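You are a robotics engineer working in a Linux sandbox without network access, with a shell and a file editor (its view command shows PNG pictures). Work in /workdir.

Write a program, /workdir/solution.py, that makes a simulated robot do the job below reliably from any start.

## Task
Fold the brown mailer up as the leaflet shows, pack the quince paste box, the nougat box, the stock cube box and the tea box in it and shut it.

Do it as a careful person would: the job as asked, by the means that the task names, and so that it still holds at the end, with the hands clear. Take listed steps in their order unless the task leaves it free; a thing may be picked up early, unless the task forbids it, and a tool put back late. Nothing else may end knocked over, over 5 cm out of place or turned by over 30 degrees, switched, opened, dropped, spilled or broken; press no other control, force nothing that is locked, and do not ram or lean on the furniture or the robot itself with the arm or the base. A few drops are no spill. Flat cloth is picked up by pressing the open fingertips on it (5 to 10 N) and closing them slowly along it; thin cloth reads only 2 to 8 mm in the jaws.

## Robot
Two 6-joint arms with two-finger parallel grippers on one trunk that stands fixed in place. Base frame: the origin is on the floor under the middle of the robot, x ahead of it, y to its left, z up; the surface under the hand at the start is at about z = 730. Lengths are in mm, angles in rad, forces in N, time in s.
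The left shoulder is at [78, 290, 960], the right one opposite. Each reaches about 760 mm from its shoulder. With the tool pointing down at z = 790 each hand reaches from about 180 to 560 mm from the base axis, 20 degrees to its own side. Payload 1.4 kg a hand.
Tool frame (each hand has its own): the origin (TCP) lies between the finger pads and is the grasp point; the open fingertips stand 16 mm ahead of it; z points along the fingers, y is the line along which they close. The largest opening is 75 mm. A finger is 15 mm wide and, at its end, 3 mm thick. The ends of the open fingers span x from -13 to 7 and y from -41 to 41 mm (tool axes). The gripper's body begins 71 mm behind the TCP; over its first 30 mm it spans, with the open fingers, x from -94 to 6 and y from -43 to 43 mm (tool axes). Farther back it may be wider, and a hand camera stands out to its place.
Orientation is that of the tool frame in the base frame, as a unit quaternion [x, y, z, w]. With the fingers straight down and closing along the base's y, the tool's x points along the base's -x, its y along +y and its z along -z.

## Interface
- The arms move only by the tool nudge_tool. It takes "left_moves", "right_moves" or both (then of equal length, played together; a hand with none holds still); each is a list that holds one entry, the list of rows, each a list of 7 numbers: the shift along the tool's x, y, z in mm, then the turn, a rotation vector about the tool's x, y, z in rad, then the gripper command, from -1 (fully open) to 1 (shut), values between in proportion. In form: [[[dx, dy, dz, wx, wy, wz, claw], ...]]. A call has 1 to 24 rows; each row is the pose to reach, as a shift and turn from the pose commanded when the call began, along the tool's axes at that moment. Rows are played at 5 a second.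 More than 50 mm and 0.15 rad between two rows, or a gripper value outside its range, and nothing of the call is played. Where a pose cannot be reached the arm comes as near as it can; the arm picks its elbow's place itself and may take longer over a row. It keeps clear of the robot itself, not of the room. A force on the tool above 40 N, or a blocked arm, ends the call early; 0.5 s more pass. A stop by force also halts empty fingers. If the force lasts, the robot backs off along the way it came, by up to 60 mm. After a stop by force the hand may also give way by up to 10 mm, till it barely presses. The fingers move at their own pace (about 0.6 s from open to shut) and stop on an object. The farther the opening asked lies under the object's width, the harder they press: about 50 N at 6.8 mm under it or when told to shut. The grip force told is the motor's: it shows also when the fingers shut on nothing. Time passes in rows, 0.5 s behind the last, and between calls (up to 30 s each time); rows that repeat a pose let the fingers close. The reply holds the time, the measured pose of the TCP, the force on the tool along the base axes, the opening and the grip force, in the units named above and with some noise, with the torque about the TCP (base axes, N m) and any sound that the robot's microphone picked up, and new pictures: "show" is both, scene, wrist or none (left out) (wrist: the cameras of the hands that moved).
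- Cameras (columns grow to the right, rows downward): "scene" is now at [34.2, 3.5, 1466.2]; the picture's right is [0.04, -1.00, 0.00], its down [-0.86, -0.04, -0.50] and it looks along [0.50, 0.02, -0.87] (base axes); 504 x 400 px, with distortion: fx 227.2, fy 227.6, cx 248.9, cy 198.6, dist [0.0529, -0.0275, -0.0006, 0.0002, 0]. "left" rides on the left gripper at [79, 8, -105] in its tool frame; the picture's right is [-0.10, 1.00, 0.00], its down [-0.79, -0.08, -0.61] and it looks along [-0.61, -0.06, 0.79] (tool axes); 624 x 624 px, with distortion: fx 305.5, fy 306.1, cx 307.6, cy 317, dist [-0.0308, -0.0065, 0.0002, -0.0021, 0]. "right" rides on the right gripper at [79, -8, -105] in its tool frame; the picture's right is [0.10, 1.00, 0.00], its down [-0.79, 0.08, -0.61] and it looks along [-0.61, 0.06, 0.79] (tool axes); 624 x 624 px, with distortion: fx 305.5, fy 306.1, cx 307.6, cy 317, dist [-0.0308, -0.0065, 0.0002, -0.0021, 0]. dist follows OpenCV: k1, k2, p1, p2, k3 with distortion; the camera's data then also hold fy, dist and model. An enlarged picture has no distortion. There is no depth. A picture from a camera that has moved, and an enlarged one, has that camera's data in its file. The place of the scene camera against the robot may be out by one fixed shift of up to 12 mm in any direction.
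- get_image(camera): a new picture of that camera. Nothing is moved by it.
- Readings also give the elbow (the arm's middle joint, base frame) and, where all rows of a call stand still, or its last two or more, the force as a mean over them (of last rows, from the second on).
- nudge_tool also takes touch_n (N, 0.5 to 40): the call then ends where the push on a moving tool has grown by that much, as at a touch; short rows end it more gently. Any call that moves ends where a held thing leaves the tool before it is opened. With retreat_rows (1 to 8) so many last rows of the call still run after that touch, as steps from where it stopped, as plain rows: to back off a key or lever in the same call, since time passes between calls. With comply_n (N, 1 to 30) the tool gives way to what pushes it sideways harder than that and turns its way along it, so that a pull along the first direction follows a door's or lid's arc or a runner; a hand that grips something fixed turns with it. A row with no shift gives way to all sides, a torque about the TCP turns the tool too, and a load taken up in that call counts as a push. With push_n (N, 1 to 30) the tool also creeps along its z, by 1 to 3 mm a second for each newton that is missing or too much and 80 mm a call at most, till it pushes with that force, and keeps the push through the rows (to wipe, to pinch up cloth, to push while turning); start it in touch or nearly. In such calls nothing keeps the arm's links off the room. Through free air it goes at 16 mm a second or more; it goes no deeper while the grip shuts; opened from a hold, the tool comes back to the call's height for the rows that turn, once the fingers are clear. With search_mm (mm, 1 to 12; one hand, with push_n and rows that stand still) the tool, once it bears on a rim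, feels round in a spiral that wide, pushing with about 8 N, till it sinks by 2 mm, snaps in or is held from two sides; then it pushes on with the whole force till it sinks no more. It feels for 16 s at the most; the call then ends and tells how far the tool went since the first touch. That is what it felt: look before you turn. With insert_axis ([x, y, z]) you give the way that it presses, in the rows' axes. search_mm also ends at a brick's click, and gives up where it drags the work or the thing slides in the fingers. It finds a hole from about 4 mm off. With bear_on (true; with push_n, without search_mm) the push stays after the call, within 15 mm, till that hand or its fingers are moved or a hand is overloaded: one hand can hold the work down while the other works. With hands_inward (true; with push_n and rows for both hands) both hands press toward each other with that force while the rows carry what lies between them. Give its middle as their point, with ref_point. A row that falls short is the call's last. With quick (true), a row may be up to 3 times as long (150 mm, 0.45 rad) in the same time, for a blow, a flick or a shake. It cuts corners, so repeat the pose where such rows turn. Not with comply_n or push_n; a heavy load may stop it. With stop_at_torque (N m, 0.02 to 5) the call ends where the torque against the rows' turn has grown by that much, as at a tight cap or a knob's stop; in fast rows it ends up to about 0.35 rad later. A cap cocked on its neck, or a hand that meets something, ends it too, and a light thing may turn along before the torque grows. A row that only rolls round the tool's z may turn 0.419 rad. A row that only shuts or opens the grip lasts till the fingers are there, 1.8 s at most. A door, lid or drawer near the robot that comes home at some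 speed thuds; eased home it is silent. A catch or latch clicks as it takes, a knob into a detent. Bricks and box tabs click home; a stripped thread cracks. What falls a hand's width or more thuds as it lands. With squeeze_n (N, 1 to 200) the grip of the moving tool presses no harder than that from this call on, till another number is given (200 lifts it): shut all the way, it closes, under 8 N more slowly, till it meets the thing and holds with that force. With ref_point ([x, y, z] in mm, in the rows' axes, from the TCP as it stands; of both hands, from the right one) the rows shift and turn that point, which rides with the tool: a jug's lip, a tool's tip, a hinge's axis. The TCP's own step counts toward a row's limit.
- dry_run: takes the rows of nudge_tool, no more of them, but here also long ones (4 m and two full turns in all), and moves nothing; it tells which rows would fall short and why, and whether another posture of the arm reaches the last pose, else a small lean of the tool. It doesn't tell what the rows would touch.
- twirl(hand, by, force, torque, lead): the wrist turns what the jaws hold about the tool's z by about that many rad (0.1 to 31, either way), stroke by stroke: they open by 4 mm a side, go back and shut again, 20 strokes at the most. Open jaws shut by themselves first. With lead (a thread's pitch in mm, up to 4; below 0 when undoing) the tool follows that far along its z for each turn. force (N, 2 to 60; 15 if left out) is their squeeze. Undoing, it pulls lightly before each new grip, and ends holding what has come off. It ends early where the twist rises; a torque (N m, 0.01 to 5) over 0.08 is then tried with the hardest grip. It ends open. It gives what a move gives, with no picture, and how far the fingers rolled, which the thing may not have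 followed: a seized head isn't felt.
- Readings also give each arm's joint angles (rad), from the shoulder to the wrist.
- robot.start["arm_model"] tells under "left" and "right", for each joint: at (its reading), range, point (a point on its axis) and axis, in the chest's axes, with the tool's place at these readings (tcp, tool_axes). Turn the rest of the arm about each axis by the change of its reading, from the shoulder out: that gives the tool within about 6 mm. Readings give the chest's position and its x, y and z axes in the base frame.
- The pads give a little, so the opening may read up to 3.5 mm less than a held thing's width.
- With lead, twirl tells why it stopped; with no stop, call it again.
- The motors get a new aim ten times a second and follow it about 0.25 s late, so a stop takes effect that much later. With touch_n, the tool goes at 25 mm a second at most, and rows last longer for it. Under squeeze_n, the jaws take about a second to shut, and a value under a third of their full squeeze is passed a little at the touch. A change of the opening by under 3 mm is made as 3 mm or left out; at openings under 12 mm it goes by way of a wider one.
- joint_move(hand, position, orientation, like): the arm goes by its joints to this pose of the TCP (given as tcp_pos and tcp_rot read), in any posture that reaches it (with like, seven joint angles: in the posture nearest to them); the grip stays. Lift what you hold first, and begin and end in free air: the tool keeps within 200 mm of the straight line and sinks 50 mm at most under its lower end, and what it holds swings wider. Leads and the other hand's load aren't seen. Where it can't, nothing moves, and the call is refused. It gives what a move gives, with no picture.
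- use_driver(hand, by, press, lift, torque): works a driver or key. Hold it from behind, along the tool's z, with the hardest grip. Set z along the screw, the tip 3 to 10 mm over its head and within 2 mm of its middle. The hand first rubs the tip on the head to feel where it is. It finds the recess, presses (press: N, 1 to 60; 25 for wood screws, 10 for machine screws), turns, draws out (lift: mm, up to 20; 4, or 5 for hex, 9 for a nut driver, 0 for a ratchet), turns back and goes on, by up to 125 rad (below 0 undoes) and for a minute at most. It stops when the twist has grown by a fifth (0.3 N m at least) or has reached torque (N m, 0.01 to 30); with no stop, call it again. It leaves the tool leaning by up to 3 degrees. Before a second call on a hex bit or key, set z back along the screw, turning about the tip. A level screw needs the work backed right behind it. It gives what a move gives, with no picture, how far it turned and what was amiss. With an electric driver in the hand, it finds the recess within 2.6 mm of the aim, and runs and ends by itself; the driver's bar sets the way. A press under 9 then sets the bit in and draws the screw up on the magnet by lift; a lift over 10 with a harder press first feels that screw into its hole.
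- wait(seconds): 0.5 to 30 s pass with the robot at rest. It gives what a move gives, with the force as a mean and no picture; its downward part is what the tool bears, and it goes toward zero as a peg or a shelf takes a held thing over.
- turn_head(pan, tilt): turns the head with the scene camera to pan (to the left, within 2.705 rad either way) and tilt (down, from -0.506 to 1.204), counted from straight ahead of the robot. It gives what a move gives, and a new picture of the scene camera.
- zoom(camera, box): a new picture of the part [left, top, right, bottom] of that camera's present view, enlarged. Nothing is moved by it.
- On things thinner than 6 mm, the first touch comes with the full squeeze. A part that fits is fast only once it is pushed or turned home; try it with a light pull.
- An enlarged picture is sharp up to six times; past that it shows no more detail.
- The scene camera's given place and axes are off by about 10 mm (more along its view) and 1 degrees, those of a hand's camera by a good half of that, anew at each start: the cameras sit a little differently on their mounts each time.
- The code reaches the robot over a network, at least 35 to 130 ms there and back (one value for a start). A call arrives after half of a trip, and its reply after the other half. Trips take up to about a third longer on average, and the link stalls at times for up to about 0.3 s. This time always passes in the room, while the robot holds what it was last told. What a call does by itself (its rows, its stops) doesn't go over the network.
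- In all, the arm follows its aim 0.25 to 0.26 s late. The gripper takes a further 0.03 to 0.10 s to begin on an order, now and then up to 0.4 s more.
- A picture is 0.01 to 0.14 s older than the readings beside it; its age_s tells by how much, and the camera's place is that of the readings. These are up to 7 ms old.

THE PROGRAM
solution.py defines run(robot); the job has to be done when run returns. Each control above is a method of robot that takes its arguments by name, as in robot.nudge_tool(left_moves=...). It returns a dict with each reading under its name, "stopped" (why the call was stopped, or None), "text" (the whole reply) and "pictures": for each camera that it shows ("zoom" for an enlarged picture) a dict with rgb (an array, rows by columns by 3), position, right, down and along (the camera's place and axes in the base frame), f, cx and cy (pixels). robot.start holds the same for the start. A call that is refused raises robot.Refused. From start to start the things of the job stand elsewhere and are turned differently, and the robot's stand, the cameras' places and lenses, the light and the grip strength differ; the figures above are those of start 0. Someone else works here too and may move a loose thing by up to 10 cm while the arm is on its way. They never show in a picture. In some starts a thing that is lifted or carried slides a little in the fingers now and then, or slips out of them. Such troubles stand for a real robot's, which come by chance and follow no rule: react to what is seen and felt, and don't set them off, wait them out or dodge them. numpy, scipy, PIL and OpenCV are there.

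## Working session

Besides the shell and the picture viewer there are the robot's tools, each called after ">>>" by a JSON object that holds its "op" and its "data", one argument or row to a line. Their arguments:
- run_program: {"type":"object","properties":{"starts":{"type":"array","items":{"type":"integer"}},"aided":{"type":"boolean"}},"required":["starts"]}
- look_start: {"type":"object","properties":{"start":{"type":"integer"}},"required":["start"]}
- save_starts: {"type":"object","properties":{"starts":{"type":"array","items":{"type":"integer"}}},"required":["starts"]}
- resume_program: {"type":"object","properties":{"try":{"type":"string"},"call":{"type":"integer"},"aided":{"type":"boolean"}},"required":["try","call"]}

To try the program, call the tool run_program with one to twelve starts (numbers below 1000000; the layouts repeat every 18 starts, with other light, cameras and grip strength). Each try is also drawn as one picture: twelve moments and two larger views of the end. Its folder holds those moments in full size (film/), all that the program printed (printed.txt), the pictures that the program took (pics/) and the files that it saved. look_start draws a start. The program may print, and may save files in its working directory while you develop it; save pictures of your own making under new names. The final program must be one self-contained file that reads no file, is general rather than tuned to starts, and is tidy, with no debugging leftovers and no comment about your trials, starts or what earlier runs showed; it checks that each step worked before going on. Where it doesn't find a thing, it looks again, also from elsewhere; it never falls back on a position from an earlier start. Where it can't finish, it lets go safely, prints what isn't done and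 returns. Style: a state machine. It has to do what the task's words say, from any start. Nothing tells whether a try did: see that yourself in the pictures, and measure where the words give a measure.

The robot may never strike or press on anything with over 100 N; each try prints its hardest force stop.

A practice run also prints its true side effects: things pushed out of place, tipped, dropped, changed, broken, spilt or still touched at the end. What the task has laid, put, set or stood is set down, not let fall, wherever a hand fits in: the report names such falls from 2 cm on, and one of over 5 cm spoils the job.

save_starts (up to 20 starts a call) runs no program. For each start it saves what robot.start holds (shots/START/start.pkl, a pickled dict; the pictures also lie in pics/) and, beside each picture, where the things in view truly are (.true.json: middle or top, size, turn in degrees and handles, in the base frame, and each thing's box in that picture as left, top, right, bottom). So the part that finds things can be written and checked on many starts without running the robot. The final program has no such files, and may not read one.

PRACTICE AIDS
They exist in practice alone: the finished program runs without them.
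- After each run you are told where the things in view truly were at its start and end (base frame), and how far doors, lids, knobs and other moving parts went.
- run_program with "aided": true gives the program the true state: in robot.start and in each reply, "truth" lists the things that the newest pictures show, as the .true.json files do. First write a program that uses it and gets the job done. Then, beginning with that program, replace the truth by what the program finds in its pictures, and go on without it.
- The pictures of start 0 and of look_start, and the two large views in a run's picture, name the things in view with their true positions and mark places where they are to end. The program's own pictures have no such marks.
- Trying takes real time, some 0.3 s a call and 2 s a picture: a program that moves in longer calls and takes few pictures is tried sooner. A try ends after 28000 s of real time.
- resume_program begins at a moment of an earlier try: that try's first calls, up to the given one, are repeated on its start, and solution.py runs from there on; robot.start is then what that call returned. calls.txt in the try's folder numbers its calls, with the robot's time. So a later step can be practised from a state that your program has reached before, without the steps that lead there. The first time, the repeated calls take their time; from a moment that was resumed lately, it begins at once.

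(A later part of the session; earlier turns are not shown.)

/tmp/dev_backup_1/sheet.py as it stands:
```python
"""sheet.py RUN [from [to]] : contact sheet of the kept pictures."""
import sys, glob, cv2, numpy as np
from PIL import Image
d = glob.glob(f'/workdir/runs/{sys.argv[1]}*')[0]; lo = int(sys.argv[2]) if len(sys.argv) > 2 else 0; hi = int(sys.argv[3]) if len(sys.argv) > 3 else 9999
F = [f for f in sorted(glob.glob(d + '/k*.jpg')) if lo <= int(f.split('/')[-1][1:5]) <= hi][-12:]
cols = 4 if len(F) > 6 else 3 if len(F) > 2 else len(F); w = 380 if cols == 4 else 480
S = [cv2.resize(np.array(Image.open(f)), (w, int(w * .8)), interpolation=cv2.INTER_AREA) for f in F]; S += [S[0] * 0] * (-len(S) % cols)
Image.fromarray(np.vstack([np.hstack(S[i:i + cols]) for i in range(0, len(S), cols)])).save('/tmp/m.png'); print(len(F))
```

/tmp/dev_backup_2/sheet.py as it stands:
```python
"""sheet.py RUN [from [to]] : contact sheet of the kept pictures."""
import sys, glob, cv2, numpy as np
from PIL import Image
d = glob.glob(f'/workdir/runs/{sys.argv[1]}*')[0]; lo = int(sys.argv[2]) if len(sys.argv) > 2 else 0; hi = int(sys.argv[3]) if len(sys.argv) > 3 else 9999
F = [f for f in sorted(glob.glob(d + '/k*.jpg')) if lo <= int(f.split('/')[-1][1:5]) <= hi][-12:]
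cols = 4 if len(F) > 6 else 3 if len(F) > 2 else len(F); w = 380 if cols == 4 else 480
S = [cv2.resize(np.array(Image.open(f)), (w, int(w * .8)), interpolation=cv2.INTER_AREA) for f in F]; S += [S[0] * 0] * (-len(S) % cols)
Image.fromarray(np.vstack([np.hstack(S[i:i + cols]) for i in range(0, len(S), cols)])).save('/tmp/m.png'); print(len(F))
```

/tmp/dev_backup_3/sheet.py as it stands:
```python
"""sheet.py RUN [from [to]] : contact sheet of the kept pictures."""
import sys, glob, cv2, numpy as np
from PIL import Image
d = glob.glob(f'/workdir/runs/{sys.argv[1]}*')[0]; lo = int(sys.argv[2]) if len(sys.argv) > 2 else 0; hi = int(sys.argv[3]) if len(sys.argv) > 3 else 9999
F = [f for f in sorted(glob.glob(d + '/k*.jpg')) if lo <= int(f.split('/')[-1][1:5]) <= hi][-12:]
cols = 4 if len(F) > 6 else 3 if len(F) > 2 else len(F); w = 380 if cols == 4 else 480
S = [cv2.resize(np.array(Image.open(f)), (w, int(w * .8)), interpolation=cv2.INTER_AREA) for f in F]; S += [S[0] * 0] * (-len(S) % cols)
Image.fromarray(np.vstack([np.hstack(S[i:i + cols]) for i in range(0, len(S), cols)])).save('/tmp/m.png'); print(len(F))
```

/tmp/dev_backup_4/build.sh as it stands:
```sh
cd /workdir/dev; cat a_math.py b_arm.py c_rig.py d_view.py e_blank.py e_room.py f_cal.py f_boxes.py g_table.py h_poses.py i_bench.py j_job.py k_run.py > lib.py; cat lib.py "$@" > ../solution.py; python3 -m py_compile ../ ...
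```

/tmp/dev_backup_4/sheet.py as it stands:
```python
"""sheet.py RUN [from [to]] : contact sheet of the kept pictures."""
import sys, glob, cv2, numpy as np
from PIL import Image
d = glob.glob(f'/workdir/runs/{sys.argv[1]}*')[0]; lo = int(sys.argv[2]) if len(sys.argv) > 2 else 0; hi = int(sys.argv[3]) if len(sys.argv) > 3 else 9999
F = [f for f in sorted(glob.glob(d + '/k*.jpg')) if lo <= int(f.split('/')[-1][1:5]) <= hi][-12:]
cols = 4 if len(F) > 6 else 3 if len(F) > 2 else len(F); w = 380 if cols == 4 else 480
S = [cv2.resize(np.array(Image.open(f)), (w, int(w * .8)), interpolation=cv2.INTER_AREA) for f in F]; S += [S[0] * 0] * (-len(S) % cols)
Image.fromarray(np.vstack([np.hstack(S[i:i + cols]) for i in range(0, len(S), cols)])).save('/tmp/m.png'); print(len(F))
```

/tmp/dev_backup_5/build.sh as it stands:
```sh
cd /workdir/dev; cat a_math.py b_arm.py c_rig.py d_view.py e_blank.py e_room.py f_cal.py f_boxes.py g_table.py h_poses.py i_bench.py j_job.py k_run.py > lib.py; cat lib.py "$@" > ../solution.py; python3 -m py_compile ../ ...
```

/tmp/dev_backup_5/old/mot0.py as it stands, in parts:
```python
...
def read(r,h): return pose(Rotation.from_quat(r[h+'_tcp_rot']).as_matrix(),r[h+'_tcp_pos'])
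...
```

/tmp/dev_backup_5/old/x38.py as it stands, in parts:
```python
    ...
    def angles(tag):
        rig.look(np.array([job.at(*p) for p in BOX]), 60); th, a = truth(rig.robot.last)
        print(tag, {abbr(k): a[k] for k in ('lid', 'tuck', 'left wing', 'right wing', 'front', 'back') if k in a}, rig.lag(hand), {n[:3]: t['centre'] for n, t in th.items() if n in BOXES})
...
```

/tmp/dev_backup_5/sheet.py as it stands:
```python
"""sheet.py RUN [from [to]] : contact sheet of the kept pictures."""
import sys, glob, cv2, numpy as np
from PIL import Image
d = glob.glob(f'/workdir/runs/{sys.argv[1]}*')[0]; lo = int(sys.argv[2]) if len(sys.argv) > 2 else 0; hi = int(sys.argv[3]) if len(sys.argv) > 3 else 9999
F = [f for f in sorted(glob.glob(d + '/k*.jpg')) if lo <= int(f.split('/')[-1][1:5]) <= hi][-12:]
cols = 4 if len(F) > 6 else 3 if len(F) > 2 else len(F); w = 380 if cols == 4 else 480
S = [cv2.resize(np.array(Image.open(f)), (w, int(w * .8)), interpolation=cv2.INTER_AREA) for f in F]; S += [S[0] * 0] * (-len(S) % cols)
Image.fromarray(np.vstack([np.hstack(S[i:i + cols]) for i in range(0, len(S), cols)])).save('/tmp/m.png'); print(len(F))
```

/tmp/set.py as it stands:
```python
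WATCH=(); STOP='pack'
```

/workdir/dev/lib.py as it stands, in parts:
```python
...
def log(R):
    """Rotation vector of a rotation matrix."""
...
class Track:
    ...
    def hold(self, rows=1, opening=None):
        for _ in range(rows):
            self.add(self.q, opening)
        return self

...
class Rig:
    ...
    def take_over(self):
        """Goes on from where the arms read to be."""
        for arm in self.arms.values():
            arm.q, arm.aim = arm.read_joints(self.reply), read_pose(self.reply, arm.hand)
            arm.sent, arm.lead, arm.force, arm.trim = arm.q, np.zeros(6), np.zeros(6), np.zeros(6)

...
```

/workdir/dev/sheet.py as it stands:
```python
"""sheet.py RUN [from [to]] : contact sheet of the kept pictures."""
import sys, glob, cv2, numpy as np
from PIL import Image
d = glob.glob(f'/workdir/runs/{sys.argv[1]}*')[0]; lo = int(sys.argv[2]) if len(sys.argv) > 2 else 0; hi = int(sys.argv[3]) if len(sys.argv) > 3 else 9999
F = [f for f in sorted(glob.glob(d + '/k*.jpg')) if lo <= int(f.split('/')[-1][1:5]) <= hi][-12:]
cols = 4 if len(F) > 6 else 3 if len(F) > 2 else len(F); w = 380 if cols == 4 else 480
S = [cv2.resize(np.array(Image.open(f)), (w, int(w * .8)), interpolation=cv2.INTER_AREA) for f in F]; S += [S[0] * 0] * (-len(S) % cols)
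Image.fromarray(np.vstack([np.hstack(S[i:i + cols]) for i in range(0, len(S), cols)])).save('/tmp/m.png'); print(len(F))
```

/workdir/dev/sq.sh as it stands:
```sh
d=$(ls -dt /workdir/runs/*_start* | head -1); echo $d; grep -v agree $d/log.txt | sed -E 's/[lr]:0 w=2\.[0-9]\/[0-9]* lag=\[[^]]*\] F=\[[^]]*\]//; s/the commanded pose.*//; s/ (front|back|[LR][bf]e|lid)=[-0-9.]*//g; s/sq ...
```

View /tmp/m.png

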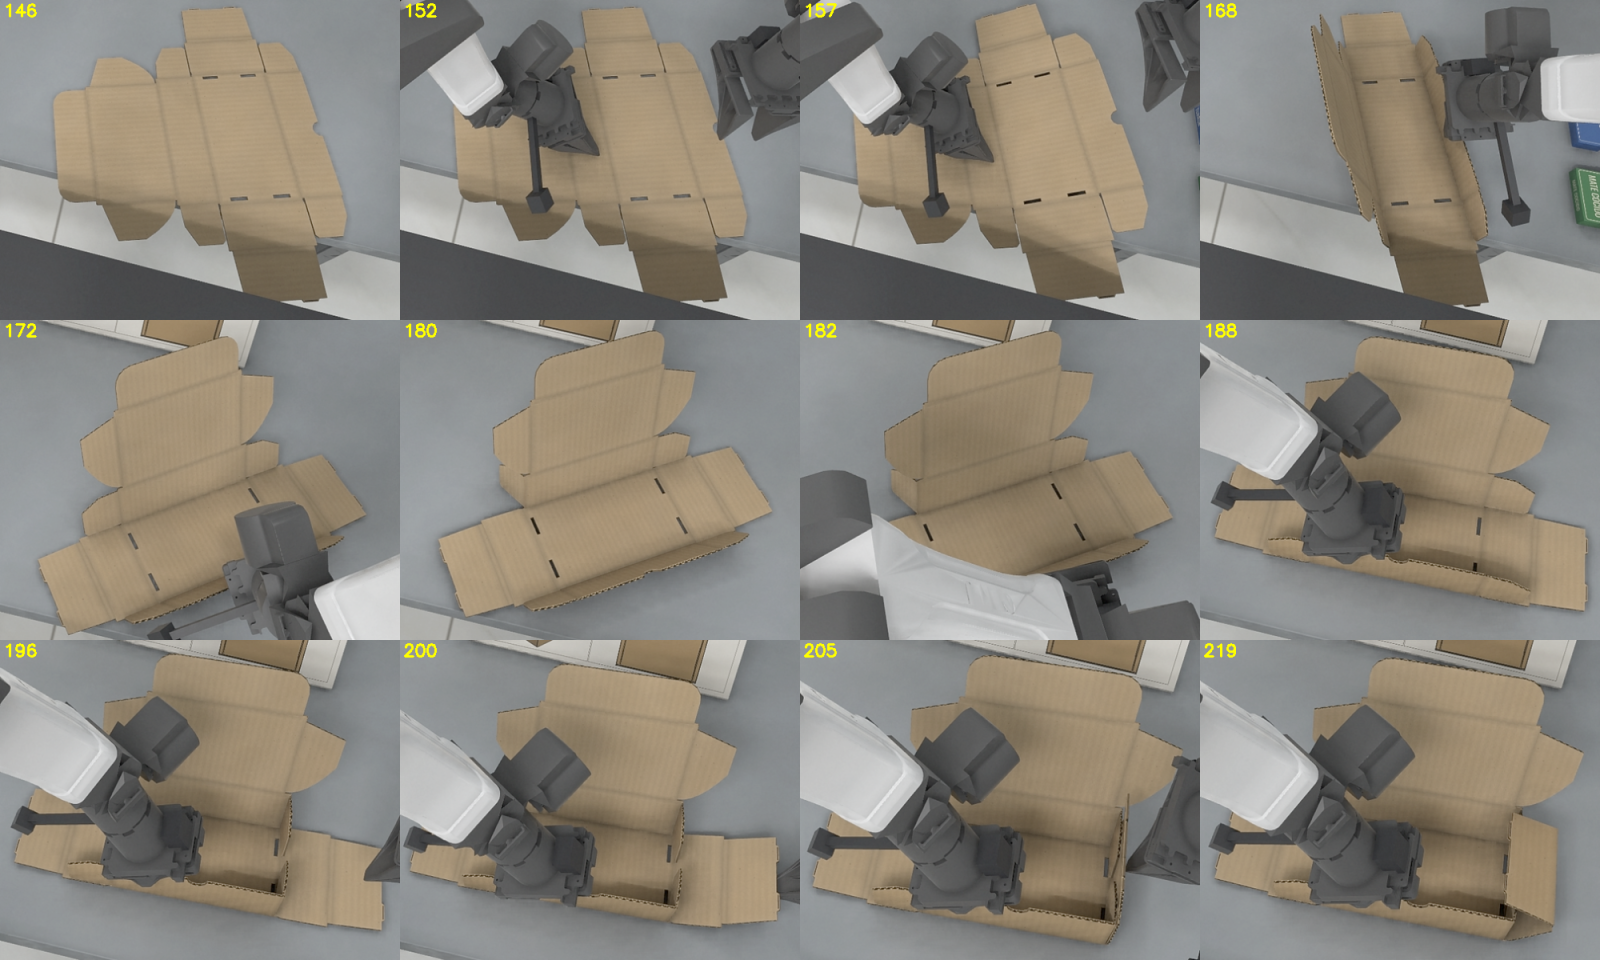

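```bash
cd /workdir/dev; cat > diag.py <<'E'
import numpy as np
from PIL import Image
def run(robot):
    s = robot.start
    print({k: s[k] for k in s if k.startswith(('left_', 'right_')) and 'elbow' not in k and 'moment' not in k})
    r = robot.zoom(camera='scene', box=[200, 130, 340, 241])
    Image.fromarray(r['pictures']['zoom']['rgb']).save('d_scene.png')
    th = {t['name']: t for t in r.get('truth', [])}
    for h in ('left', 'right'):
        r = robot.get_image(camera=h); Image.fromarray(r['pictures'][h]['rgb']).save(f'd_{h}.png'); th.update({t['name']: t for t in r.get('truth', [])})
    m = th.get('brown mailer', {}); print(m.get('centre'), m.get('yaw'), m.get('tilt'), {n[13:]: t['now'] for n, t in th.items() if 'now' in t})
E
cp diag.py ../solution.py
```

```text
(no output)
```

>>> {"op": "resume_program", "data": {
  "try": "155_start210",
  "call": 172,
  "aided": true
}}

```text
start 210: the program ran to its end; ended at 369 s after 3 calls; force stops 0; side effects: ob box front is still touched; ob box right side is still touched; ob box right inner is still touched; picture: runs/157_start210/film.png
truly, at the start (base frame, mm): brown mailer middle [519.0, 24.0, 732.0], turned 49.0 degrees; quince paste box middle [614.0, 389.0, 739.0], turned 148.0 degrees; brown mailer inside top [516.0, 26.0, 733.0], turned 49.0 degrees; nougat box middle [420.0, -191.0, 739.0], turned -179.0 degrees; stock cube box middle [472.0, 487.0, 739.0], turned 33.0 degrees; tea box middle [624.0, -183.0, 739.0], turned -166.0 degrees; brown mailer right lid wing middle [462.0, 216.0, 732.0], turned to 0.0 degrees (shut 90.0, open 0.0); brown mailer tuck flap middle [332.0, 187.0, 731.0], turned to 0.0 degrees (shut 90.0, open 0.0); brown mailer lid middle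 [392.0, 134.0, 732.0], turned to 0.0 degrees (shut 90.0, open 0.0); brown mailer right back ear middle [535.0, 169.0, 732.0], turned to 0.0 degrees (shut 90.0, open 0.0); brown mailer back wall middle [455.0, 79.0, 732.0], turned to -0.0 degrees (shut 90.0, open 0.0); brown mailer left lid wing middle [321.0, 53.0, 732.0], turned to 0.0 degrees (shut 90.0, open 0.0); brown mailer right outer wall middle [603.0, 119.0, 732.0], turned to 0.0 degrees (shut 90.0, open 0.0); brown mailer right wall top middle [624.0, 143.0, 732.0], turned to 0.0 degrees (shut 90.0, open 0.0); brown mailer left back ear middle [378.0, -12.0, 732.0], turned to 0.0 degrees (shut 90.0, open 0.0); brown mailer right inner wall middle [644.0, 167.0, 732.0], turned to 0.0 degrees (shut 90.0, open 0.0)
truly, at the end (base frame, mm): brown mailer middle [431.0, 10.0, 732.0], turned -85.0 degrees; brown mailer inside top [435.0, 10.0, 734.0], turned -85.0 degrees; tea box middle [366.0, -438.0, 739.0], turned -178.0 degrees; brown mailer right front ear middle [405.0, -88.0, 761.0], turned to 90.0 degrees (shut 90.0, open 0.0); brown mailer right inner wall middle [438.0, -82.0, 765.0], turned to 118.9 degrees (shut 90.0, open 0.0); brown mailer right outer wall middle [439.0, -88.0, 761.0], turned to 90.4 degrees (shut 90.0, open 0.0); brown mailer right wall top middle [438.0, -85.0, 791.0], turned to 60.7 degrees (shut 90.0, open 0.0); brown mailer left front ear middle [363.0, 124.0, 759.0], turned to 0.0 degrees (shut 90.0, open 0.0); brown mailer right back ear middle [474.0, -82.0, 763.0], turned to 90.0 degrees (shut 90.0, open 0.0); brown mailer front wall middle [373.0, 5.0, 760.0], turned to 86.8 degrees (shut 90.0, open 0.0); brown mailer left outer wall middle [420.0, 136.0, 732.0],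 turned to 0.7 degrees (shut 90.0, open 0.0); brown mailer left wall top middle [417.0, 168.0, 732.0], turned to 0.4 degrees (shut 90.0, open 0.0); brown mailer right lid wing middle [513.0, -91.0, 845.0], turned to -1.3 degrees (shut 90.0, open 0.0); brown mailer back wall middle [491.0, 15.0, 761.0], turned to 81.6 degrees (shut 90.0, open 0.0); brown mailer left inner wall middle [415.0, 199.0, 733.0], turned to 0.0 degrees (shut 90.0, open 0.0); brown mailer left back ear middle [502.0, 125.0, 756.0], turned to -57.0 degrees (shut 90.0, open 0.0)
truly, parts that move: brown mailer right lid wing turns from 90 (shut) to 0 (open) degrees: 0 at the start, -1.3 to 0.1 on the way, -1.3 at the end; brown mailer tuck flap turns from 90 (shut) to 0 (open) degrees: 0 at the start, 0 to 0 on the way, -0 at the end; brown mailer lid turns from 90 (shut) to 0 (open) degrees: 0 at the start, -0.9 to 2.4 on the way, -0.7 at the end; brown mailer right back ear turns from 90 (shut) to 0 (open) degrees: 0 at the start, -1.4 to 90.7 on the way, 90 at the end; brown mailer back wall turns from 90 (shut) to 0 (open) degrees: -0 at the start, -0 to 138.5 on the way, 81.6 at the end; brown mailer left lid wing turns from 90 (shut) to 0 (open) degrees: 0 at the start, 0 to 0.1 on the way, 0.1 at the end; brown mailer right outer wall turns from 90 (shut) to 0 (open) degrees: 0 at the start, -2.1 to 90.5 on the way, 90.4 at the end; brown mailer right wall top turns from 90 (shut) to 0 (open) degrees: 0 at the start, 0 to 62 on the way, 60.7 at the end
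{'left_tcp_pos': [363.1, 70.5, 765.4], 'left_tcp_rot': [0.647, 0.729, -0.14, 0.174], 'left_contact_force': [-1.4, -0.1, 12.7], 'left_mean force': [-1.03, 0.1, 13.04], 'left_gripper_width': 2.2, 'left_finger_force': 58.2, 'left_joint angles': [0.588, 0.545, 0.0, 2.068, 0.208, 1.246, -0.812], 'right_tcp_pos': [413.2, -82.5, 773.9], 'right_tcp_rot': [-0.02, 0.981, -0.02, 0.19], 'right_contact_force': [-4.5, -2.4, 1.8], 'right_mean force': [-4.46, -3.32, 1.73], 'right_gripper_width': 10.0, 'right_finger_force': 26.9, 'right_joint angles': [0.595, 0.649, 0.0, 1.824, 0.363, 1.81, 0.518]}
[431.0, 10.0, 732.0] -85.0 0 {'right front ear': 90.0, 'right inner wall': 118.9, 'right outer wall': 90.4, 'right wall top': 60.7, 'left front ear': 0.0, 'right back ear': 90.0, 'front wall': 86.8, 'left outer wall': 0.7, 'left wall top': 0.4, 'right lid wing': -1.3}
```

>>> {"op": "resume_program", "data": {
  "try": "155_start210",
  "call": 174,
  "aided": true
}}

```text
start 210: the program ran to its end; ended at 379 s after 3 calls; force stops 0; side effects: ob box front is still touched; ob box right side is still touched; ob box right inner is still touched; picture: runs/158_start210/film.png
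truly, at the start (base frame, mm): brown mailer middle [519.0, 24.0, 732.0], turned 49.0 degrees; quince paste box middle [614.0, 389.0, 739.0], turned 148.0 degrees; brown mailer inside top [516.0, 26.0, 733.0], turned 49.0 degrees; nougat box middle [420.0, -191.0, 739.0], turned -179.0 degrees; stock cube box middle [472.0, 487.0, 739.0], turned 33.0 degrees; tea box middle [624.0, -183.0, 739.0], turned -166.0 degrees; brown mailer right lid wing middle [462.0, 216.0, 732.0], turned to 0.0 degrees (shut 90.0, open 0.0); brown mailer tuck flap middle [332.0, 187.0, 731.0], turned to 0.0 degrees (shut 90.0, open 0.0); brown mailer lid middle [392.0, 134.0, 732.0], turned to 0.0 degrees (shut 90.0, open 0.0); brown mailer right back ear middle [535.0, 169.0, 732.0], turned to 0.0 degrees (shut 90.0, open 0.0); brown mailer back wall middle [455.0, 79.0, 732.0], turned to -0.0 degrees (shut 90.0, open 0.0); brown mailer left lid wing middle [321.0, 53.0, 732.0], turned to 0.0 degrees (shut 90.0, open 0.0); brown mailer right outer wall middle [603.0, 119.0, 732.0], turned to 0.0 degrees (shut 90.0, open 0.0); brown mailer right wall top middle [624.0, 143.0, 732.0], turned to 0.0 degrees (shut 90.0, open 0.0); brown mailer left back ear middle [378.0, -12.0, 732.0], turned to 0.0 degrees (shut 90.0, open 0.0); brown mailer right inner wall middle [644.0, 167.0, 732.0], turned to 0.0 degrees (shut 90.0, open 0.0)
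truly, at the end (base frame, mm): brown mailer middle [431.0, 3.0, 732.0], turned -86.0 degrees; brown mailer inside top [435.0, 4.0, 733.0], turned -86.0 degrees; nougat box middle [496.0, -435.0, 739.0], turned -179.0 degrees; tea box middle [366.0, -438.0, 739.0], turned -178.0 degrees; brown mailer right front ear middle [404.0, -94.0, 760.0], turned to 90.0 degrees (shut 90.0, open 0.0); brown mailer right inner wall middle [437.0, -88.0, 763.0], turned to 116.1 degrees (shut 90.0, open 0.0); brown mailer right outer wall middle [437.0, -95.0, 760.0], turned to 90.4 degrees (shut 90.0, open 0.0); brown mailer right wall top middle [437.0, -91.0, 790.0], turned to 63.6 degrees (shut 90.0, open 0.0); brown mailer left front ear middle [365.0, 119.0, 759.0], turned to 0.0 degrees (shut 90.0, open 0.0); brown mailer right back ear middle [473.0, -89.0, 762.0], turned to 90.0 degrees (shut 90.0, open 0.0); brown mailer front wall middle [373.0, 0.0, 760.0], turned to 86.0 degrees (shut 90.0, open 0.0); brown mailer left outer wall middle [423.0, 130.0, 732.0], turned to 0.7 degrees (shut 90.0, open 0.0); brown mailer left wall top middle [421.0, 162.0, 732.0], turned to 0.4 degrees (shut 90.0, open 0.0); brown mailer right lid wing middle [511.0, -100.0, 843.0], turned to -1.3 degrees (shut 90.0, open 0.0); brown mailer back wall middle [491.0, 7.0, 760.0], turned to 82.1 degrees (shut 90.0, open 0.0); brown mailer left inner wall middle [419.0, 193.0, 733.0], turned to 0.0 degrees (shut 90.0, open 0.0)
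truly, parts that move: brown mailer right lid wing turns from 90 (shut) to 0 (open) degrees: 0 at the start, -1.3 to 0 on the way, -1.3 at the end; brown mailer tuck flap turns from 90 (shut) to 0 (open) degrees: 0 at the start, 0 to 0 on the way, 0 at the end; brown mailer lid turns from 90 (shut) to 0 (open) degrees: 0 at the start, 0 to 0 on the way, 0 at the end; brown mailer right back ear turns from 90 (shut) to 0 (open) degrees: 0 at the start, 0 to 90 on the way, 90 at the end; brown mailer back wall turns from 90 (shut) to 0 (open) degrees: -0 at the start, -0 to 82.1 on the way, 82.1 at the end; brown mailer left lid wing turns from 90 (shut) to 0 (open) degrees: 0 at the start, 0 to 0 on the way, 0 at the end; brown mailer right outer wall turns from 90 (shut) to 0 (open) degrees: 0 at the start, 0 to 90.4 on the way, 90.4 at the end; brown mailer right wall top turns from 90 (shut) to 0 (open) degrees: 0 at the start, 0 to 63.7 on the way, 63.6 at the end
{'left_tcp_pos': [364.8, 66.1, 765.0], 'left_tcp_rot': [0.652, 0.723, -0.141, 0.18], 'left_contact_force': [-0.7, -1.8, 13.8], 'left_gripper_width': 2.2, 'left_finger_force': 57.9, 'left_joint angles': [0.593, 0.55, 0.0, 2.065, 0.194, 1.244, -0.817], 'right_tcp_pos': [410.9, -86.1, 773.2], 'right_tcp_rot': [-0.017, 0.982, -0.031, 0.186], 'right_contact_force': [-2.5, -4.3, 1.5], 'right_gripper_width': 11.1, 'right_finger_force': 19.0, 'right_joint angles': [0.597, 0.651, 0.0, 1.822, 0.38, 1.824, 0.524]}
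[431.0, 3.0, 732.0] -86.0 0 {'right front ear': 90.0, 'right inner wall': 116.1, 'right outer wall': 90.4, 'right wall top': 63.6, 'left front ear': 0.0, 'right back ear': 90.0, 'front wall': 86.0, 'left outer wall': 0.7, 'left wall top': 0.4, 'right lid wing': -1.3, 'back wall': 82.1, 'left inner wall': 0.0, 'left back ear': -47.2}
```

```bash
cd /workdir/dev; cat > t.py <<'E'
import glob,re
for d in sorted(glob.glob('/workdir/runs/1[3-5]*_start*')):
    try: L=open(d+'/log.txt').read().split('\n')
    except: continue
    if not any(l.startswith('== survey') for l in L): continue
    out=[]
    for i,l in enumerate(L):
        if l.startswith('== squeeze_side'):
            j=next((k for k in range(i+1,len(L)) if L[k].startswith('==')),len(L))
            loc=[x for x in L[max(0,i-12):i] if 'locate' in x][-1:]
            b=re.search(r'back=(\d+)',loc[0]).group(1) if loc else '?'
            ws=[]
            for x in L[i-1:j]:
                if 'squeeze_side l' in x or 'squeeze_side r' in x or 'straddle' in x:
                    m=re.search(r'([lr]):([1-9]\d*) w=([\d.]+)/(\d+) lag=\[([^\]]*)\]',x)
                    ws.append(m.group(3)+('(%s)'%','.join(m.group(5).split()) if len(ws)==0 else '')); h=m.group(1)
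                elif 'click' in x: ws.append('c')
            out.append(f'{h} b{b} '+' '.join(ws[:1]+ws[2:-1]))
    print(d.split('/')[-1][:3],d.split('start')[-1],' | '.join(out))
E
python3 t.py | tail -50; grep -n "def side_pose" -B2 -A48 h_poses.py
```

```text
135 27 l b75 30.5(-1,-11,-9) 22.0 18.0 16.5 11.5 c 12.2 | r b88 30.0(1,-4,-7) 22.2 20.5 18.2 12.8 c 13.0
135 31 
135 33 l b79 30.4(-1,-10,-10) 23.4 21.4 17.3 14.7 c 12.8 | r b88 29.1(2,-8,-8) 23.4 21.1 18.2 14.7 c 14.1
135 34 l b76 27.9(-2,-11,-10) 22.6 18.9 15.7 12.4 c 13.0 | r b88 28.1(3,-10,-8) 23.1 20.6 16.9 13.2 c 13.3
135 35 
135 41 l b79 30.6(-2,-15,-13) 22.2 19.8 16.2 12.9 c 12.9 | r b87 30.0(2,-8,-9) 22.8 21.6 18.3 14.7 c 13.5
137 49 l b77 30.6(1,-10,-9) 22.3 19.1 15.4 12.2 c 10.1 | r b87 30.6(3,-11,-10) 20.7 19.1 15.4 c 12.7
137 53 l b80 27.6(-3,-12,-11) 20.6 18.5 16.2 11.5 c 11.8 | r b88 27.7(3,-6,-7) 22.4 18.5 16.0 12.0 c 12.9
137 57 l b100 27.9(-4,-15,-12) 20.7 19.2 14.4 12.0 c 10.8 | r b84 29.1(8,-2,23) | r b70 29.1(0,-6,23) | r b75 29.4(-11,2,-3) 21.9 20.4 17.7 15.0 13.8 18.9 16.5 c 13.5
137 58 
137 62 l b78 27.6(-4,-16,-12) 22.0 19.8 16.1 13.3 c 13.0 | r b86 29.8(1,-10,-10) 23.2 20.8 17.1 13.9 c 13.0
137 64 l b80 29.0(-1,-12,-11) 22.8 20.5 17.5 14.2 c 12.8 | r b88 30.5(2,-10,-9) 23.5 21.0 16.8 c 12.8
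138 72 l b79 30.8(-2,-17,-13) 23.1 20.3 17.3 13.4 c 13.3 | r b88 29.6(1,-6,-8) 22.8 21.1 18.7 15.0 c 12.7
138 73 r b80 30.6(4,-15,-13) 22.5 19.2 15.0 12.6 c 12.9 | l b88 27.9(-3,-7,-7) 23.1 20.7 16.8 14.1 c 12.6
138 74 r b79 29.9(2,-15,-12) 22.0 19.4 15.1 12.6 c 12.6 | l b88 30.6(-2,-8,-9) 22.7 20.2 17.3 14.0 c 10.8
138 76 l b79 30.2(-2,-12,-12) 22.0 19.8 16.1 12.9 c 13.0 | r b88 27.8(3,-10,-9) 23.7 21.2 17.8 13.8 c 13.7
138 78 r b80 30.6(2,-13,-12) 20.9 18.7 15.8 11.9 c 13.0 | l b87 31.0(-1,-8,-8) 20.9 19.8 15.8 c 13.0
138 79 r b75 30.4(2,-10,-9) 22.8 21.0 17.8 14.0 c 13.6 | l b88 30.0(-3,-9,-10) 22.8 20.6 17.6 14.4 c 13.6
142 75 l b81 30.5(-5,-13,-13) 21.9 19.2 15.1 11.6 10.3 19.2 16.5 11.9 10.3 | l b82 28.6(-9,-18,-18) 20.2 17.8 14.3 12.2 10.5 18.9 14.6 12.4 c 13.2 | r b86 27.8(2,-6,-7) 23.0 20.2 17.0 c 11.6
142 77 l b79 30.8(-2,-13,-11) 22.7 19.9 16.9 13.0 c 13.1 | r b87 29.4(3,-8,-8) 22.8 21.2 18.6 14.3 c 13.3
142 83 r b77 30.8(2,-12,-10) 21.8 19.5 14.4 11.3 c 12.5 | l b87 29.2(-3,-8,-8) 23.4 21.1 16.8 14.0 c 13.3
142 84 r b76 30.5(0,-12,-11) 22.1 17.3 16.1 11.5 10.1 19.2 16.3 12.0 10.1 | r b80 30.0(8,-18,-16) 20.4 19.2 13.4 11.8 10.3 19.4 16.6 13.0 c 13.2 | l b88 27.4(-4,-11,-9) 21.1 18.7 15.1 12.0 c 11.8
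142 86 r b76 30.4(1,-13,-10) 20.8 18.3 14.9 12.1 12.7 18.6 15.8 13.3 11.5 | r b80 30.1(7,-15,-16) 22.3 18.9 17.1 13.3 9.9 19.2 17.1 12.1 10.2 | r b78 30.1(4,-16,-15) 20.8 18.0 14.6 12.1 12.4 18.9 14.3 12.4 11.2 | r b78 30.4(7,-15,-11) 21.7 18.6 17.1 13.3 11.5 17.1 14.6 12.1 13.3 | r b78 29.8(5,-14,-14) 20.1 17.4 14.6 12.1 12.7 18.9 14.3 12.4 10.2
142 91 r b78 29.2(4,-17,-13) 20.2 17.6 15.5 12.6 13.3 19.4 16.6 13.0 13.7 | l b87 29.2(-3,-10,-11) 23.8 20.2 16.9 13.3 c 13.3
149 104 r b77 30.8(1,-13,-11) 15.4 c 11.4 | l b88 29.9(-1,-6,-7) 20.5 19.6 17.8 15.0 | l b88 30.1(-10,-16,-14) 10.6 c 11.2
149 80 l b79 29.1(-4,-13,-11) 15.2 c 12.2 | r b85 30.2(2,-9,-9) 21.3 18.6 c 12.9
149 81 l b81 30.7(-3,-14,-13) 10.9 c 11.4 | r b87 29.1(2,-8,-7) 21.1 18.6 c 13.8
149 82 l b77 30.3(1,-11,-11) 10.5 c 11.6 | r b86 30.6(1,-11,-9) 21.1 c 12.6
149 85 l b74 30.4(-2,-10,-10) 10.5 11.3 c 12.1 | r b87 30.4(2,-9,-8) 20.3 17.6 c 13.3
149 88 l b81 30.4(-1,-11,-11) 17.7 c 12.1 | r b86 29.1(2,-8,-9) 22.6 19.8 c 13.3
151 200 r b76 30.1(1,-12,-11) 13.9 c 11.5 | l b87 29.9(-1,-7,-8) 20.3 17.5 c 12.2
151 201 l b79 30.4(-4,-12,-11) 13.7 c 11.8 | r b88 28.9(2,-7,-8) 21.7 19.4 17.5 11.0 c 11.4
151 202 l b79 28.3(-3,-12,-11) 10.9 c 11.3 | r b88 29.0(2,-8,-8) 19.9 c 11.5
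151 203 l b78 30.0(1,-7,-7) 19.6 16.4 c 11.8 | r b87 28.0(3,-10,-10) 19.6 c 12.0
151 204 r b73 30.4(2,-12,-9) 10.7 c 11.5 | l b87 30.4(0,-8,-8) 19.9 11.3 c 11.5
151 205 r b75 30.4(2,-9,-9) 21.3 17.7 c 13.0 | l b88 30.7(-3,-8,-7) 20.5 17.9 c 12.5
151 206 l b79 29.4(-3,-12,-10) 16.0 c 12.2 | r b87 27.8(2,-8,-7) 20.9 18.7 17.0 11.0 11.0 c 11.3
151 207 l b75 28.9(-2,-13,-12) 10.2 11.2 c 11.9 | r b86 27.9(4,-14,-10) 15.0 c 12.6
151 208 l b78 29.4(-2,-13,-11) 10.8 c 11.6 | r b87 29.2(2,-9,-9) 20.2 12.4 c 13.5
156 210 r b78 30.3(2,-11,-10) 18.1 c 12.6 | l b87 28.1(-2,-9,-8) 21.8 19.2 c 12.9
97-
98-
99:def side_pose(outer, inner, opening=0):
100-    """One fingertip behind the inner wall; the angles of the outer and the inner wall count from flat."""
101-    out, up = swung(inner, np.interp(outer, (20, 70), (30, 16)), 3.5)
102-    u = 98.2 + 57.2 * cosd(outer) + 6.8 * cosd((outer + inner) / 2) + out
103-    w = 57.2 * sind(outer) + 6.8 * sind((outer + inner) / 2) + up
104-    R = from_side(np.clip(inner - 40, 35, 90), np.interp(inner, (0, 120), (10, 27)))
105-    return touching(R, inner_finger(R, opening), (u, -12, w))
106-
107-
108-def side_push(inner):
109-    return np.array([-sind(inner), 0, cosd(inner)])
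110-
111-
112-def side_lever(outer, lean, off=0):
113-    """The lower one of the open fingertips behind the outer wall, the other one leaning clear of its top."""
114-    R = from_side(outer - lean, 27)
115-    out, up = swung(outer, 46, 3 + off)
116-    return touching(R, np.multiply(inner_finger(R, 38), (1, -1, 1)), (98.2 + out, -12, up))
117-
118-
119-def side_fork(opening, w, tilt=0):
120-    """The fingers astride the side wall, the outer one against its top; tilted, the inner one leads at its foot."""
121-    return touching(from_side(90 + tilt, 27 - 0.7 * tilt), TIP, (100.5 - opening / 2 + (57 - w) * sind(tilt), -12, w))
122-
123-
124-def side_top(u, w):
125-    """The shut fingertips over the double wall."""
126-    return touching(from_side(90, 27), TIP, (u, 0, w))
127-
128-
129-def wing_pinch(angle, r=24):
130-    """A wing of the upright lid between the fingertips."""
131-    R = rot([0, 0, -math.radians(angle)]) @ axes(np.array([-cosd(35), 0, -sind(35)]), x=-UP)
132-    return touching(R, TIP, (87.1 + r * cosd(angle), 56.5 - r * sind(angle), 113 + 0.4 * (r - 24)))
133-
134-
135-def wing_pose(angle, opening=50, off=3.5, give=0.0, r=36):
136-    """The front fingertip behind a wing of the upright lid, the other one behind the lid."""
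137-    R = rot([0, 0, -math.radians(3)]) @ axes(np.array([-cosd(25), 0, -sind(25)]), x=-UP)
138-    out, inward = swung(angle, r, off)
139-    return touching(R, (0, -np.sign(R[1, 1]) * (opening / 2 + 1.5), 15), (87.1 + out, 56.5 - give - inward, 115))
140-
141-
142-def wing_push(angle):
143-    return np.array([-sind(angle), -cosd(angle), 0])
144-
145-
146-def on_lid(lid, back, off=HALF):
147-    """A point of the lid, so far back from the tuck's crease and off its middle plane; at angle 0 it is upright."""
```

```bash
cd /workdir/dev; grep -h "squeeze_side l\|squeeze_side r\|click" ../runs/151_start20[1247]/log.txt ../runs/151_start208/log.txt ../runs/149_start8[125]/log.txt | sed -E 's/[lr]:0 w=2\.[0-9]\/[0-9]* lag=\[[^]]*\] F=\[[^]]*\]//; s/the commanded pose.*//; s/squeeze_side//' | grep -v "[lr]:[45] w=\(30\|2[0-9]\)" | cut -c1-80 | head -60
cat > /tmp/x2.py <<'E'
_restore = restore
def restore(robot, path):
    job, state = _restore(robot, path)
    job.rig.reply = robot.start; job.failed = 'squeeze_side'; job.rig.take_over()
    job.angles.update({'right outer': 90, 'right top': 85, 'right inner': 95})
    for h, a in job.rig.arms.items(): a.opening = 0 if h == job.hold.hand else 75
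    return job, 'recover'
E
echo "RESUME='$(ls /workdir/runs/156_start210/ck0164_*)'; STOP='lock_side'; PATIENCE=1; DIG[0]=1; WATCH=('roll_side','squeeze_side','catch_side')" > /tmp/set.py; sh build.sh z_dev.py /tmp/set.py /tmp/x2.py
```

```text
[133]    l:10 w=13.7/14 lag=[ 2 -5  2] F=[-4 -7  4] 
   <134> heard: click, click
[134]    l:17 w=11.8/19 lag=[-2 -7  1] F=[-3 -3  1] 
[182]     r:10 w=21.7/19 lag=[-7  0  4] F=[ 4 -4  3]
[183]     r:17 w=19.4/13 lag=[-6 -2  4] F=[ 3 -2  3]
[184]     r:17 w=17.5/11 lag=[ 0 -3  2] F=[2 1 0]
[185]     r:5 w=11.0/26 lag=[ 2 -3  3] F=[ 1 -1  2]
   <186> heard: click, click
[186]     r:17 w=11.4/18 lag=[ 2 -3  1] F=[ 5 -3  2]
[171]    l:10 w=10.9/21 lag=[ 1 -6  1] F=[-3 -5  2] 
   <172> heard: click, click
[172]    l:17 w=11.3/14 lag=[ 1 -7 -3] F=[-3 -1 -1] 
[220]     r:10 w=19.9/18 lag=[-6 -2  4] F=[ 4 -4  3]
   <221> heard: click, click | stopped in row 14 (right hand): the force on the 
[224]     r:17 w=11.5/13 lag=[11 -6 -7] F=[4 0 0]
[156]     r:10 w=10.7/20 lag=[-1 -5  3] F=[ 2 -3  3]
   <157> heard: click, click
[157]     r:17 w=11.5/16 lag=[ 1 -6 -3] F=[ 3 -3  0]
[205]    l:10 w=19.9/19 lag=[ 7 -1  4] F=[-2 -4  2] 
[209]    l:17 w=11.3/13 lag=[-13  -6  -6] F=[-6 -2  1] 
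   <210> heard: click, click
[210]    l:17 w=11.5/12 lag=[-13  -7  -8] F=[-2  1 -2] 
[172]    l:10 w=10.2/28 lag=[ 3 -5  0] F=[-4 -5  1] 
[173]    l:17 w=11.2/16 lag=[-1 -9 -2] F=[-2 -1  1] 
   <174> heard: click, click
[174]    l:17 w=11.9/15 lag=[ -4 -10  -6] F=[-2 -2  1] 
[225]     r:10 w=15.0/19 lag=[-4 -3  4] F=[ 2 -3  3]
   <226> heard: click, click
[226]     r:17 w=12.6/13 lag=[ 7 -7 -3] F=[ 4 -1  2]
[158]    l:10 w=10.8/16 lag=[ 3 -6  2] F=[-3 -5  4] 
   <159> heard: click, click
[159]    l:17 w=11.6/15 lag=[-1 -7 -3] F=[-4 -3  0] 
[210]     r:10 w=20.2/18 lag=[-6 -2  3] F=[ 3 -2  2]
[211]     r:17 w=12.4/12 lag=[ 10  -9 -10] F=[ 3  1 -4]
   <212> heard: click, click
[212]     r:17 w=13.5/14 lag=[ 14 -10 -12] F=[ 3  1 -4]
[173]    l:10 w=10.9/19 lag=[ 1 -7  0] F=[-2 -3  2] 
   <174> heard: click, click
[174]    l:17 w=11.4/17 lag=[ 0 -9  0] F=[-5 -5 -2] 
[222]     r:10 w=21.1/18 lag=[-6 -1  4] F=[ 3 -3  2]
[223]     r:17 w=18.6/10 lag=[ 1 -4  5] F=[1 0 3]
   <224> heard: click, click
[224]     r:17 w=13.8/10 lag=[ 13  -9 -10] F=[ 3  0 -4]
[170]    l:10 w=10.5/20 lag=[ 5 -5  2] F=[-1 -5  1] 
   <171> heard: click, click
[171]    l:17 w=11.6/16 lag=[ 2 -7 -5] F=[-1  0  0] 
[219]     r:10 w=21.1/18 lag=[-7 -4  3] F=[ 3 -3  2]
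   <220> heard: click, click
[220]     r:17 w=12.6/12 lag=[  9 -10 -11] F=[ 2  2 -5]
[164]    l:10 w=10.5/26 lag=[ 3 -4  1] F=[-3 -5  2] 
[165]    l:17 w=11.3/17 lag=[ 1 -5  1] F=[-1  0  1] 
   <166> heard: click, click
[166]    l:17 w=12.1/16 lag=[-4 -7  0] F=[-1  1  0] 
[217]     r:10 w=20.3/19 lag=[-7 -2  4] F=[ 3 -4  1]
[218]     r:17 w=17.6/12 lag=[-2 -5  6] F=[1 0 4]
   <219> heard: click, click
[219]     r:17 w=13.3/13 lag=[11 -7 -6] F=[ 1  1 -1]
```

>>> {"op": "resume_program", "data": {
  "try": "155_start210",
  "call": 181,
  "aided": true
}}

```text
start 210: the program ran to its end; ended at 514 s after 78 calls; force stops 0; side effects: none; picture: runs/159_start210/film.png
truly, at the start (base frame, mm): brown mailer middle [519.0, 24.0, 732.0], turned 49.0 degrees; quince paste box middle [614.0, 389.0, 739.0], turned 148.0 degrees; brown mailer inside top [516.0, 26.0, 733.0], turned 49.0 degrees; nougat box middle [420.0, -191.0, 739.0], turned -179.0 degrees; stock cube box middle [472.0, 487.0, 739.0], turned 33.0 degrees; tea box middle [624.0, -183.0, 739.0], turned -166.0 degrees; brown mailer right lid wing middle [462.0, 216.0, 732.0], turned to 0.0 degrees (shut 90.0, open 0.0); brown mailer tuck flap middle [332.0, 187.0, 731.0], turned to 0.0 degrees (shut 90.0, open 0.0); brown mailer lid middle [392.0, 134.0, 732.0], turned to 0.0 degrees (shut 90.0, open 0.0); brown mailer right back ear middle [535.0, 169.0, 732.0], turned to 0.0 degrees (shut 90.0, open 0.0); brown mailer back wall middle [455.0, 79.0, 732.0], turned to -0.0 degrees (shut 90.0, open 0.0); brown mailer left lid wing middle [321.0, 53.0, 732.0], turned to 0.0 degrees (shut 90.0, open 0.0); brown mailer right outer wall middle [603.0, 119.0, 732.0], turned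 to 0.0 degrees (shut 90.0, open 0.0); brown mailer right wall top middle [624.0, 143.0, 732.0], turned to 0.0 degrees (shut 90.0, open 0.0); brown mailer left back ear middle [378.0, -12.0, 732.0], turned to 0.0 degrees (shut 90.0, open 0.0); brown mailer right inner wall middle [644.0, 167.0, 732.0], turned to 0.0 degrees (shut 90.0, open 0.0)
truly, at the end (base frame, mm): brown mailer middle [442.0, -24.0, 734.0], turned -91.0 degrees; quince paste box middle [341.0, 438.0, 739.0], turned -179.0 degrees; brown mailer inside top [446.0, -24.0, 736.0], turned -91.0 degrees; nougat box middle [496.0, -435.0, 739.0], turned -179.0 degrees; stock cube box middle [472.0, 487.0, 739.0], turned 33.0 degrees; tea box middle [366.0, -438.0, 739.0], turned -178.0 degrees; brown mailer right wall top middle [439.0, -159.0, 779.0], turned to 36.0 degrees (shut 90.0, open 0.0); brown mailer right inner wall middle [439.0, -134.0, 793.0], turned to 71.6 degrees (shut 90.0, open 0.0); brown mailer left inner wall middle [446.0, 166.0, 741.0], turned to -0.0 degrees (shut 90.0, open 0.0); brown mailer right front ear middle [392.0, -121.0, 767.0], turned to 84.9 degrees (shut 90.0, open 0.0); brown mailer right outer wall middle [439.0, -141.0, 753.0], turned to 51.6 degrees (shut 90.0, open 0.0); brown mailer right lid wing middle [530.0, -137.0, 839.0], turned to -1.1 degrees (shut 90.0, open 0.0); brown mailer left wall top middle [445.0, 135.0, 740.0], turned to 0.3 degrees (shut 90.0, open 0.0); brown mailer left front ear middle [375.0, 96.0, 762.0], turned to 0.0 degrees (shut 90.0, open 0.0); brown mailer right back ear middle [480.0, -122.0, 765.0], turned to 87.7 degrees (shut 90.0, open 0.0)
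truly, parts that move: brown mailer right lid wing turns from 90 (shut) to 0 (open) degrees: 0 at the start, -1.3 to 0 on the way, -1.1 at the end; brown mailer tuck flap turns from 90 (shut) to 0 (open) degrees: 0 at the start, 0 to 0 on the way, 0 at the end; brown mailer lid turns from 90 (shut) to 0 (open) degrees: 0 at the start, -0.7 to 0 on the way, -0.6 at the end; brown mailer right back ear turns from 90 (shut) to 0 (open) degrees: 0 at the start, 0 to 91 on the way, 87.7 at the end; brown mailer back wall turns from 90 (shut) to 0 (open) degrees: -0 at the start, -0 to 82.2 on the way, 73.1 at the end; brown mailer left lid wing turns from 90 (shut) to 0 (open) degrees: 0 at the start, 0 to 0.1 on the way, 0.1 at the end; brown mailer right outer wall turns from 90 (shut) to 0 (open) degrees: 0 at the start, 0 to 90.5 on the way, 51.6 at the end; brown mailer right wall top turns from 90 (shut) to 0 (open) degrees: 0 at the start, 0 to 65.2 on the way, 36 at the end
!! 197 squeeze_side the right side wall has sprung back squeeze_side:1915
squeeze_side: the right side wall has sprung back
!! 231 squeeze_side the right side wall has sprung back squeeze_side:1915
squeeze_side: the right side wall has sprung back
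Not done: the step 'squeeze_side' and those after it.
```

```bash
cd /workdir/dev; grep -v agree ../runs/159_start210/log.txt | sed -E 's/[lr]:0 w=2\.[0-9]\/[0-9]* (lag=\[[^]]*\]) F=\[[^]]*\]/H\1/; s/the commanded pose.*//; s/ (L[a-z]*|R[bf]e|lid|Rwing)=[-0-9.]*//g; s/squeeze_side//' | cut -c1-150 | head -40; python3 sheet.py 159 176 197
```

```text
== recover call 164 t=0 cpu=1
[168]   park r:1 w=75.1/0 lag=[ 0  0 -1] F=[2 3 2]
[170]   locate [431.4  -6.7] turn 0.6 d=0.1 share=0.91 right outer=50 back=76 | true [430.0, -4.0, 733.0] -88.0 1 back=77.4 front=87.0 Rinner=70.2 Rou
[171]   recover_side l:2 w=2.2/58 lag=[-2 -4 -3] F=[-4 -1 14]
[172]   locate [431.1  -6.6] turn 0.8 d=0.6 share=0.89 right outer=50 back=76 | true [430.0, -4.0, 733.0] -88.0 1 back=77.4 front=87.7 Rinner=70.2 Rou
== catch_side call 172 t=403 cpu=2
[173]   approach Hlag=[-2 -4 -3] r:13 w=38.1/0 lag=[-1 -3  0] F=[ 0 -2  2]
[174]   watch [430.0, -4.0, 733.0] -88.0 1 back=77.4 front=87.8 Rinner=70.1 Router=51.8 Rtop=36.1
[176]   straddle_side Hlag=[-2 -4 -3] r:31 w=30.3/1 lag=[  4 -16 -14] F=[-2  1  0]
[177]   watch [430.0, -4.0, 732.0] -88.0 1 back=79.4 front=87.3 Rinner=106.4 Router=89.1 Rtop=51.5
==  call 177 t=415 cpu=2
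[178]    Hlag=[-2 -4 -3] r:4 w=24.8/2 lag=[  1 -15  -5] F=[ 2 -3  0]
[179]   watch [430.0, -4.0, 732.0] -88.0 1 back=79.7 front=87.2 Rinner=110.2 Router=89.4 Rtop=51.7
[180]    Hlag=[-2 -2 -3] r:10 w=10.4/26 lag=[-2 -8 -2] F=[ 3 -6  0]
[181]   watch [433.0, -1.0, 732.0] -85.0 1 back=81.1 front=87.1 Rinner=121.2 Router=90.5 Rtop=58.3
[182]    Hlag=[ 2 -1 -3] r:17 w=11.1/19 lag=[ 0 -9 -2] F=[ 3 -1  0]
[183]   watch [434.0, -6.0, 732.0] -86.0 0 back=81.6 front=86.6 Rinner=118.8 Router=90.4 Rtop=60.8
[184]    Hlag=[ 5  0 -3] r:17 w=11.8/16 lag=[  5 -11  -2] F=[2 1 0]
[185]   watch [433.0, -11.0, 732.0] -87.0 0 back=81.9 front=85.8 Rinner=118.3 Router=90.4 Rtop=61.3
[186]    Hlag=[ 5  0 -3] r:5 w=11.5/27 lag=[  4 -10  -2] F=[ 4 -1  0]
[187]   watch [433.0, -11.0, 732.0] -87.0 0 back=81.9 front=85.8 Rinner=119.2 Router=90.5 Rtop=60.3
[188]    Hlag=[ 7  0 -3] r:17 w=11.8/17 lag=[  7 -11  -2] F=[ 5 -2  1]
[189]   watch [433.0, -14.0, 732.0] -87.0 0 back=82.0 front=85.5 Rinner=117.0 Router=90.4 Rtop=62.7
[190]    Hlag=[ 9  0 -3] r:17 w=12.2/18 lag=[  8 -12  -2] F=[ 4 -4  1]
[191]   watch [433.0, -16.0, 732.0] -87.0 0 back=82.1 front=85.2 Rinner=116.4 Router=90.4 Rtop=63.3
[192]    Hlag=[ 8  0 -3] r:5 w=30.0/0 lag=[ 6 -4 -4] F=[-1  0 -1]
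[193]   watch [432.0, -16.0, 732.0] -88.0 1 back=78.5 front=86.2 Rinner=71.8 Router=52.0 Rtop=36.2
[194]   park Hlag=[ 8  0 -3] r:13 w=74.7/0 lag=[ 0 -1  0] F=[-1 -1 -2]
[195]   watch [432.0, -16.0, 732.0] -88.0 1 back=78.5 front=86.2 Rinner=71.8 Router=51.9
[197]   locate [433.4 -18.3] turn 0.7 d=0.2 share=0.90 right outer=50 back=77 | true [432.0, -16.0, 732.0] -88.0 1 back=78.5 front=86.2 Rinner=71.8 Ro
!!  Trouble('the right side wall has sprung back') squeeze_side:1915
[198] FAIL [432.0, -16.0, 732.0] -88.0 1 back=78.5 front=86.2 Rinner=71.8 Router=51.9
== recover call 198 t=448 cpu=4
[202]   park r:1 w=74.7/0 lag=[0 0 0] F=[-1 -1 -1]
[204]   locate [433.4 -18.4] turn 0.7 d=0.1 share=0.90 right outer=50 back=78 | true [432.0, -16.0, 732.0] -88.0 1 back=78.5 front=86.3 Rinner=71.8 Ro
[205]   recover_side l:2 w=2.2/58 lag=[-2 -4 -3] F=[-4 -1 14]
[206]   locate [432.8 -18.2] turn 0.9 d=0.9 share=0.92 right outer=50 back=77 | true [432.0, -15.0, 732.0] -88.0 1 back=78.5 front=87.3 Rinner=71.8 Ro
== catch_side call 206 t=456 cpu=5
[207]   approach Hlag=[-2 -4 -3] r:13 w=37.7/0 lag=[ 1 -1 -1] F=[1 0 2]
[208]   watch [432.0, -15.0, 732.0] -88.0 1 back=78.5 front=87.3 Rinner=71.7 Router=51.9 Rtop=36.2
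11
```

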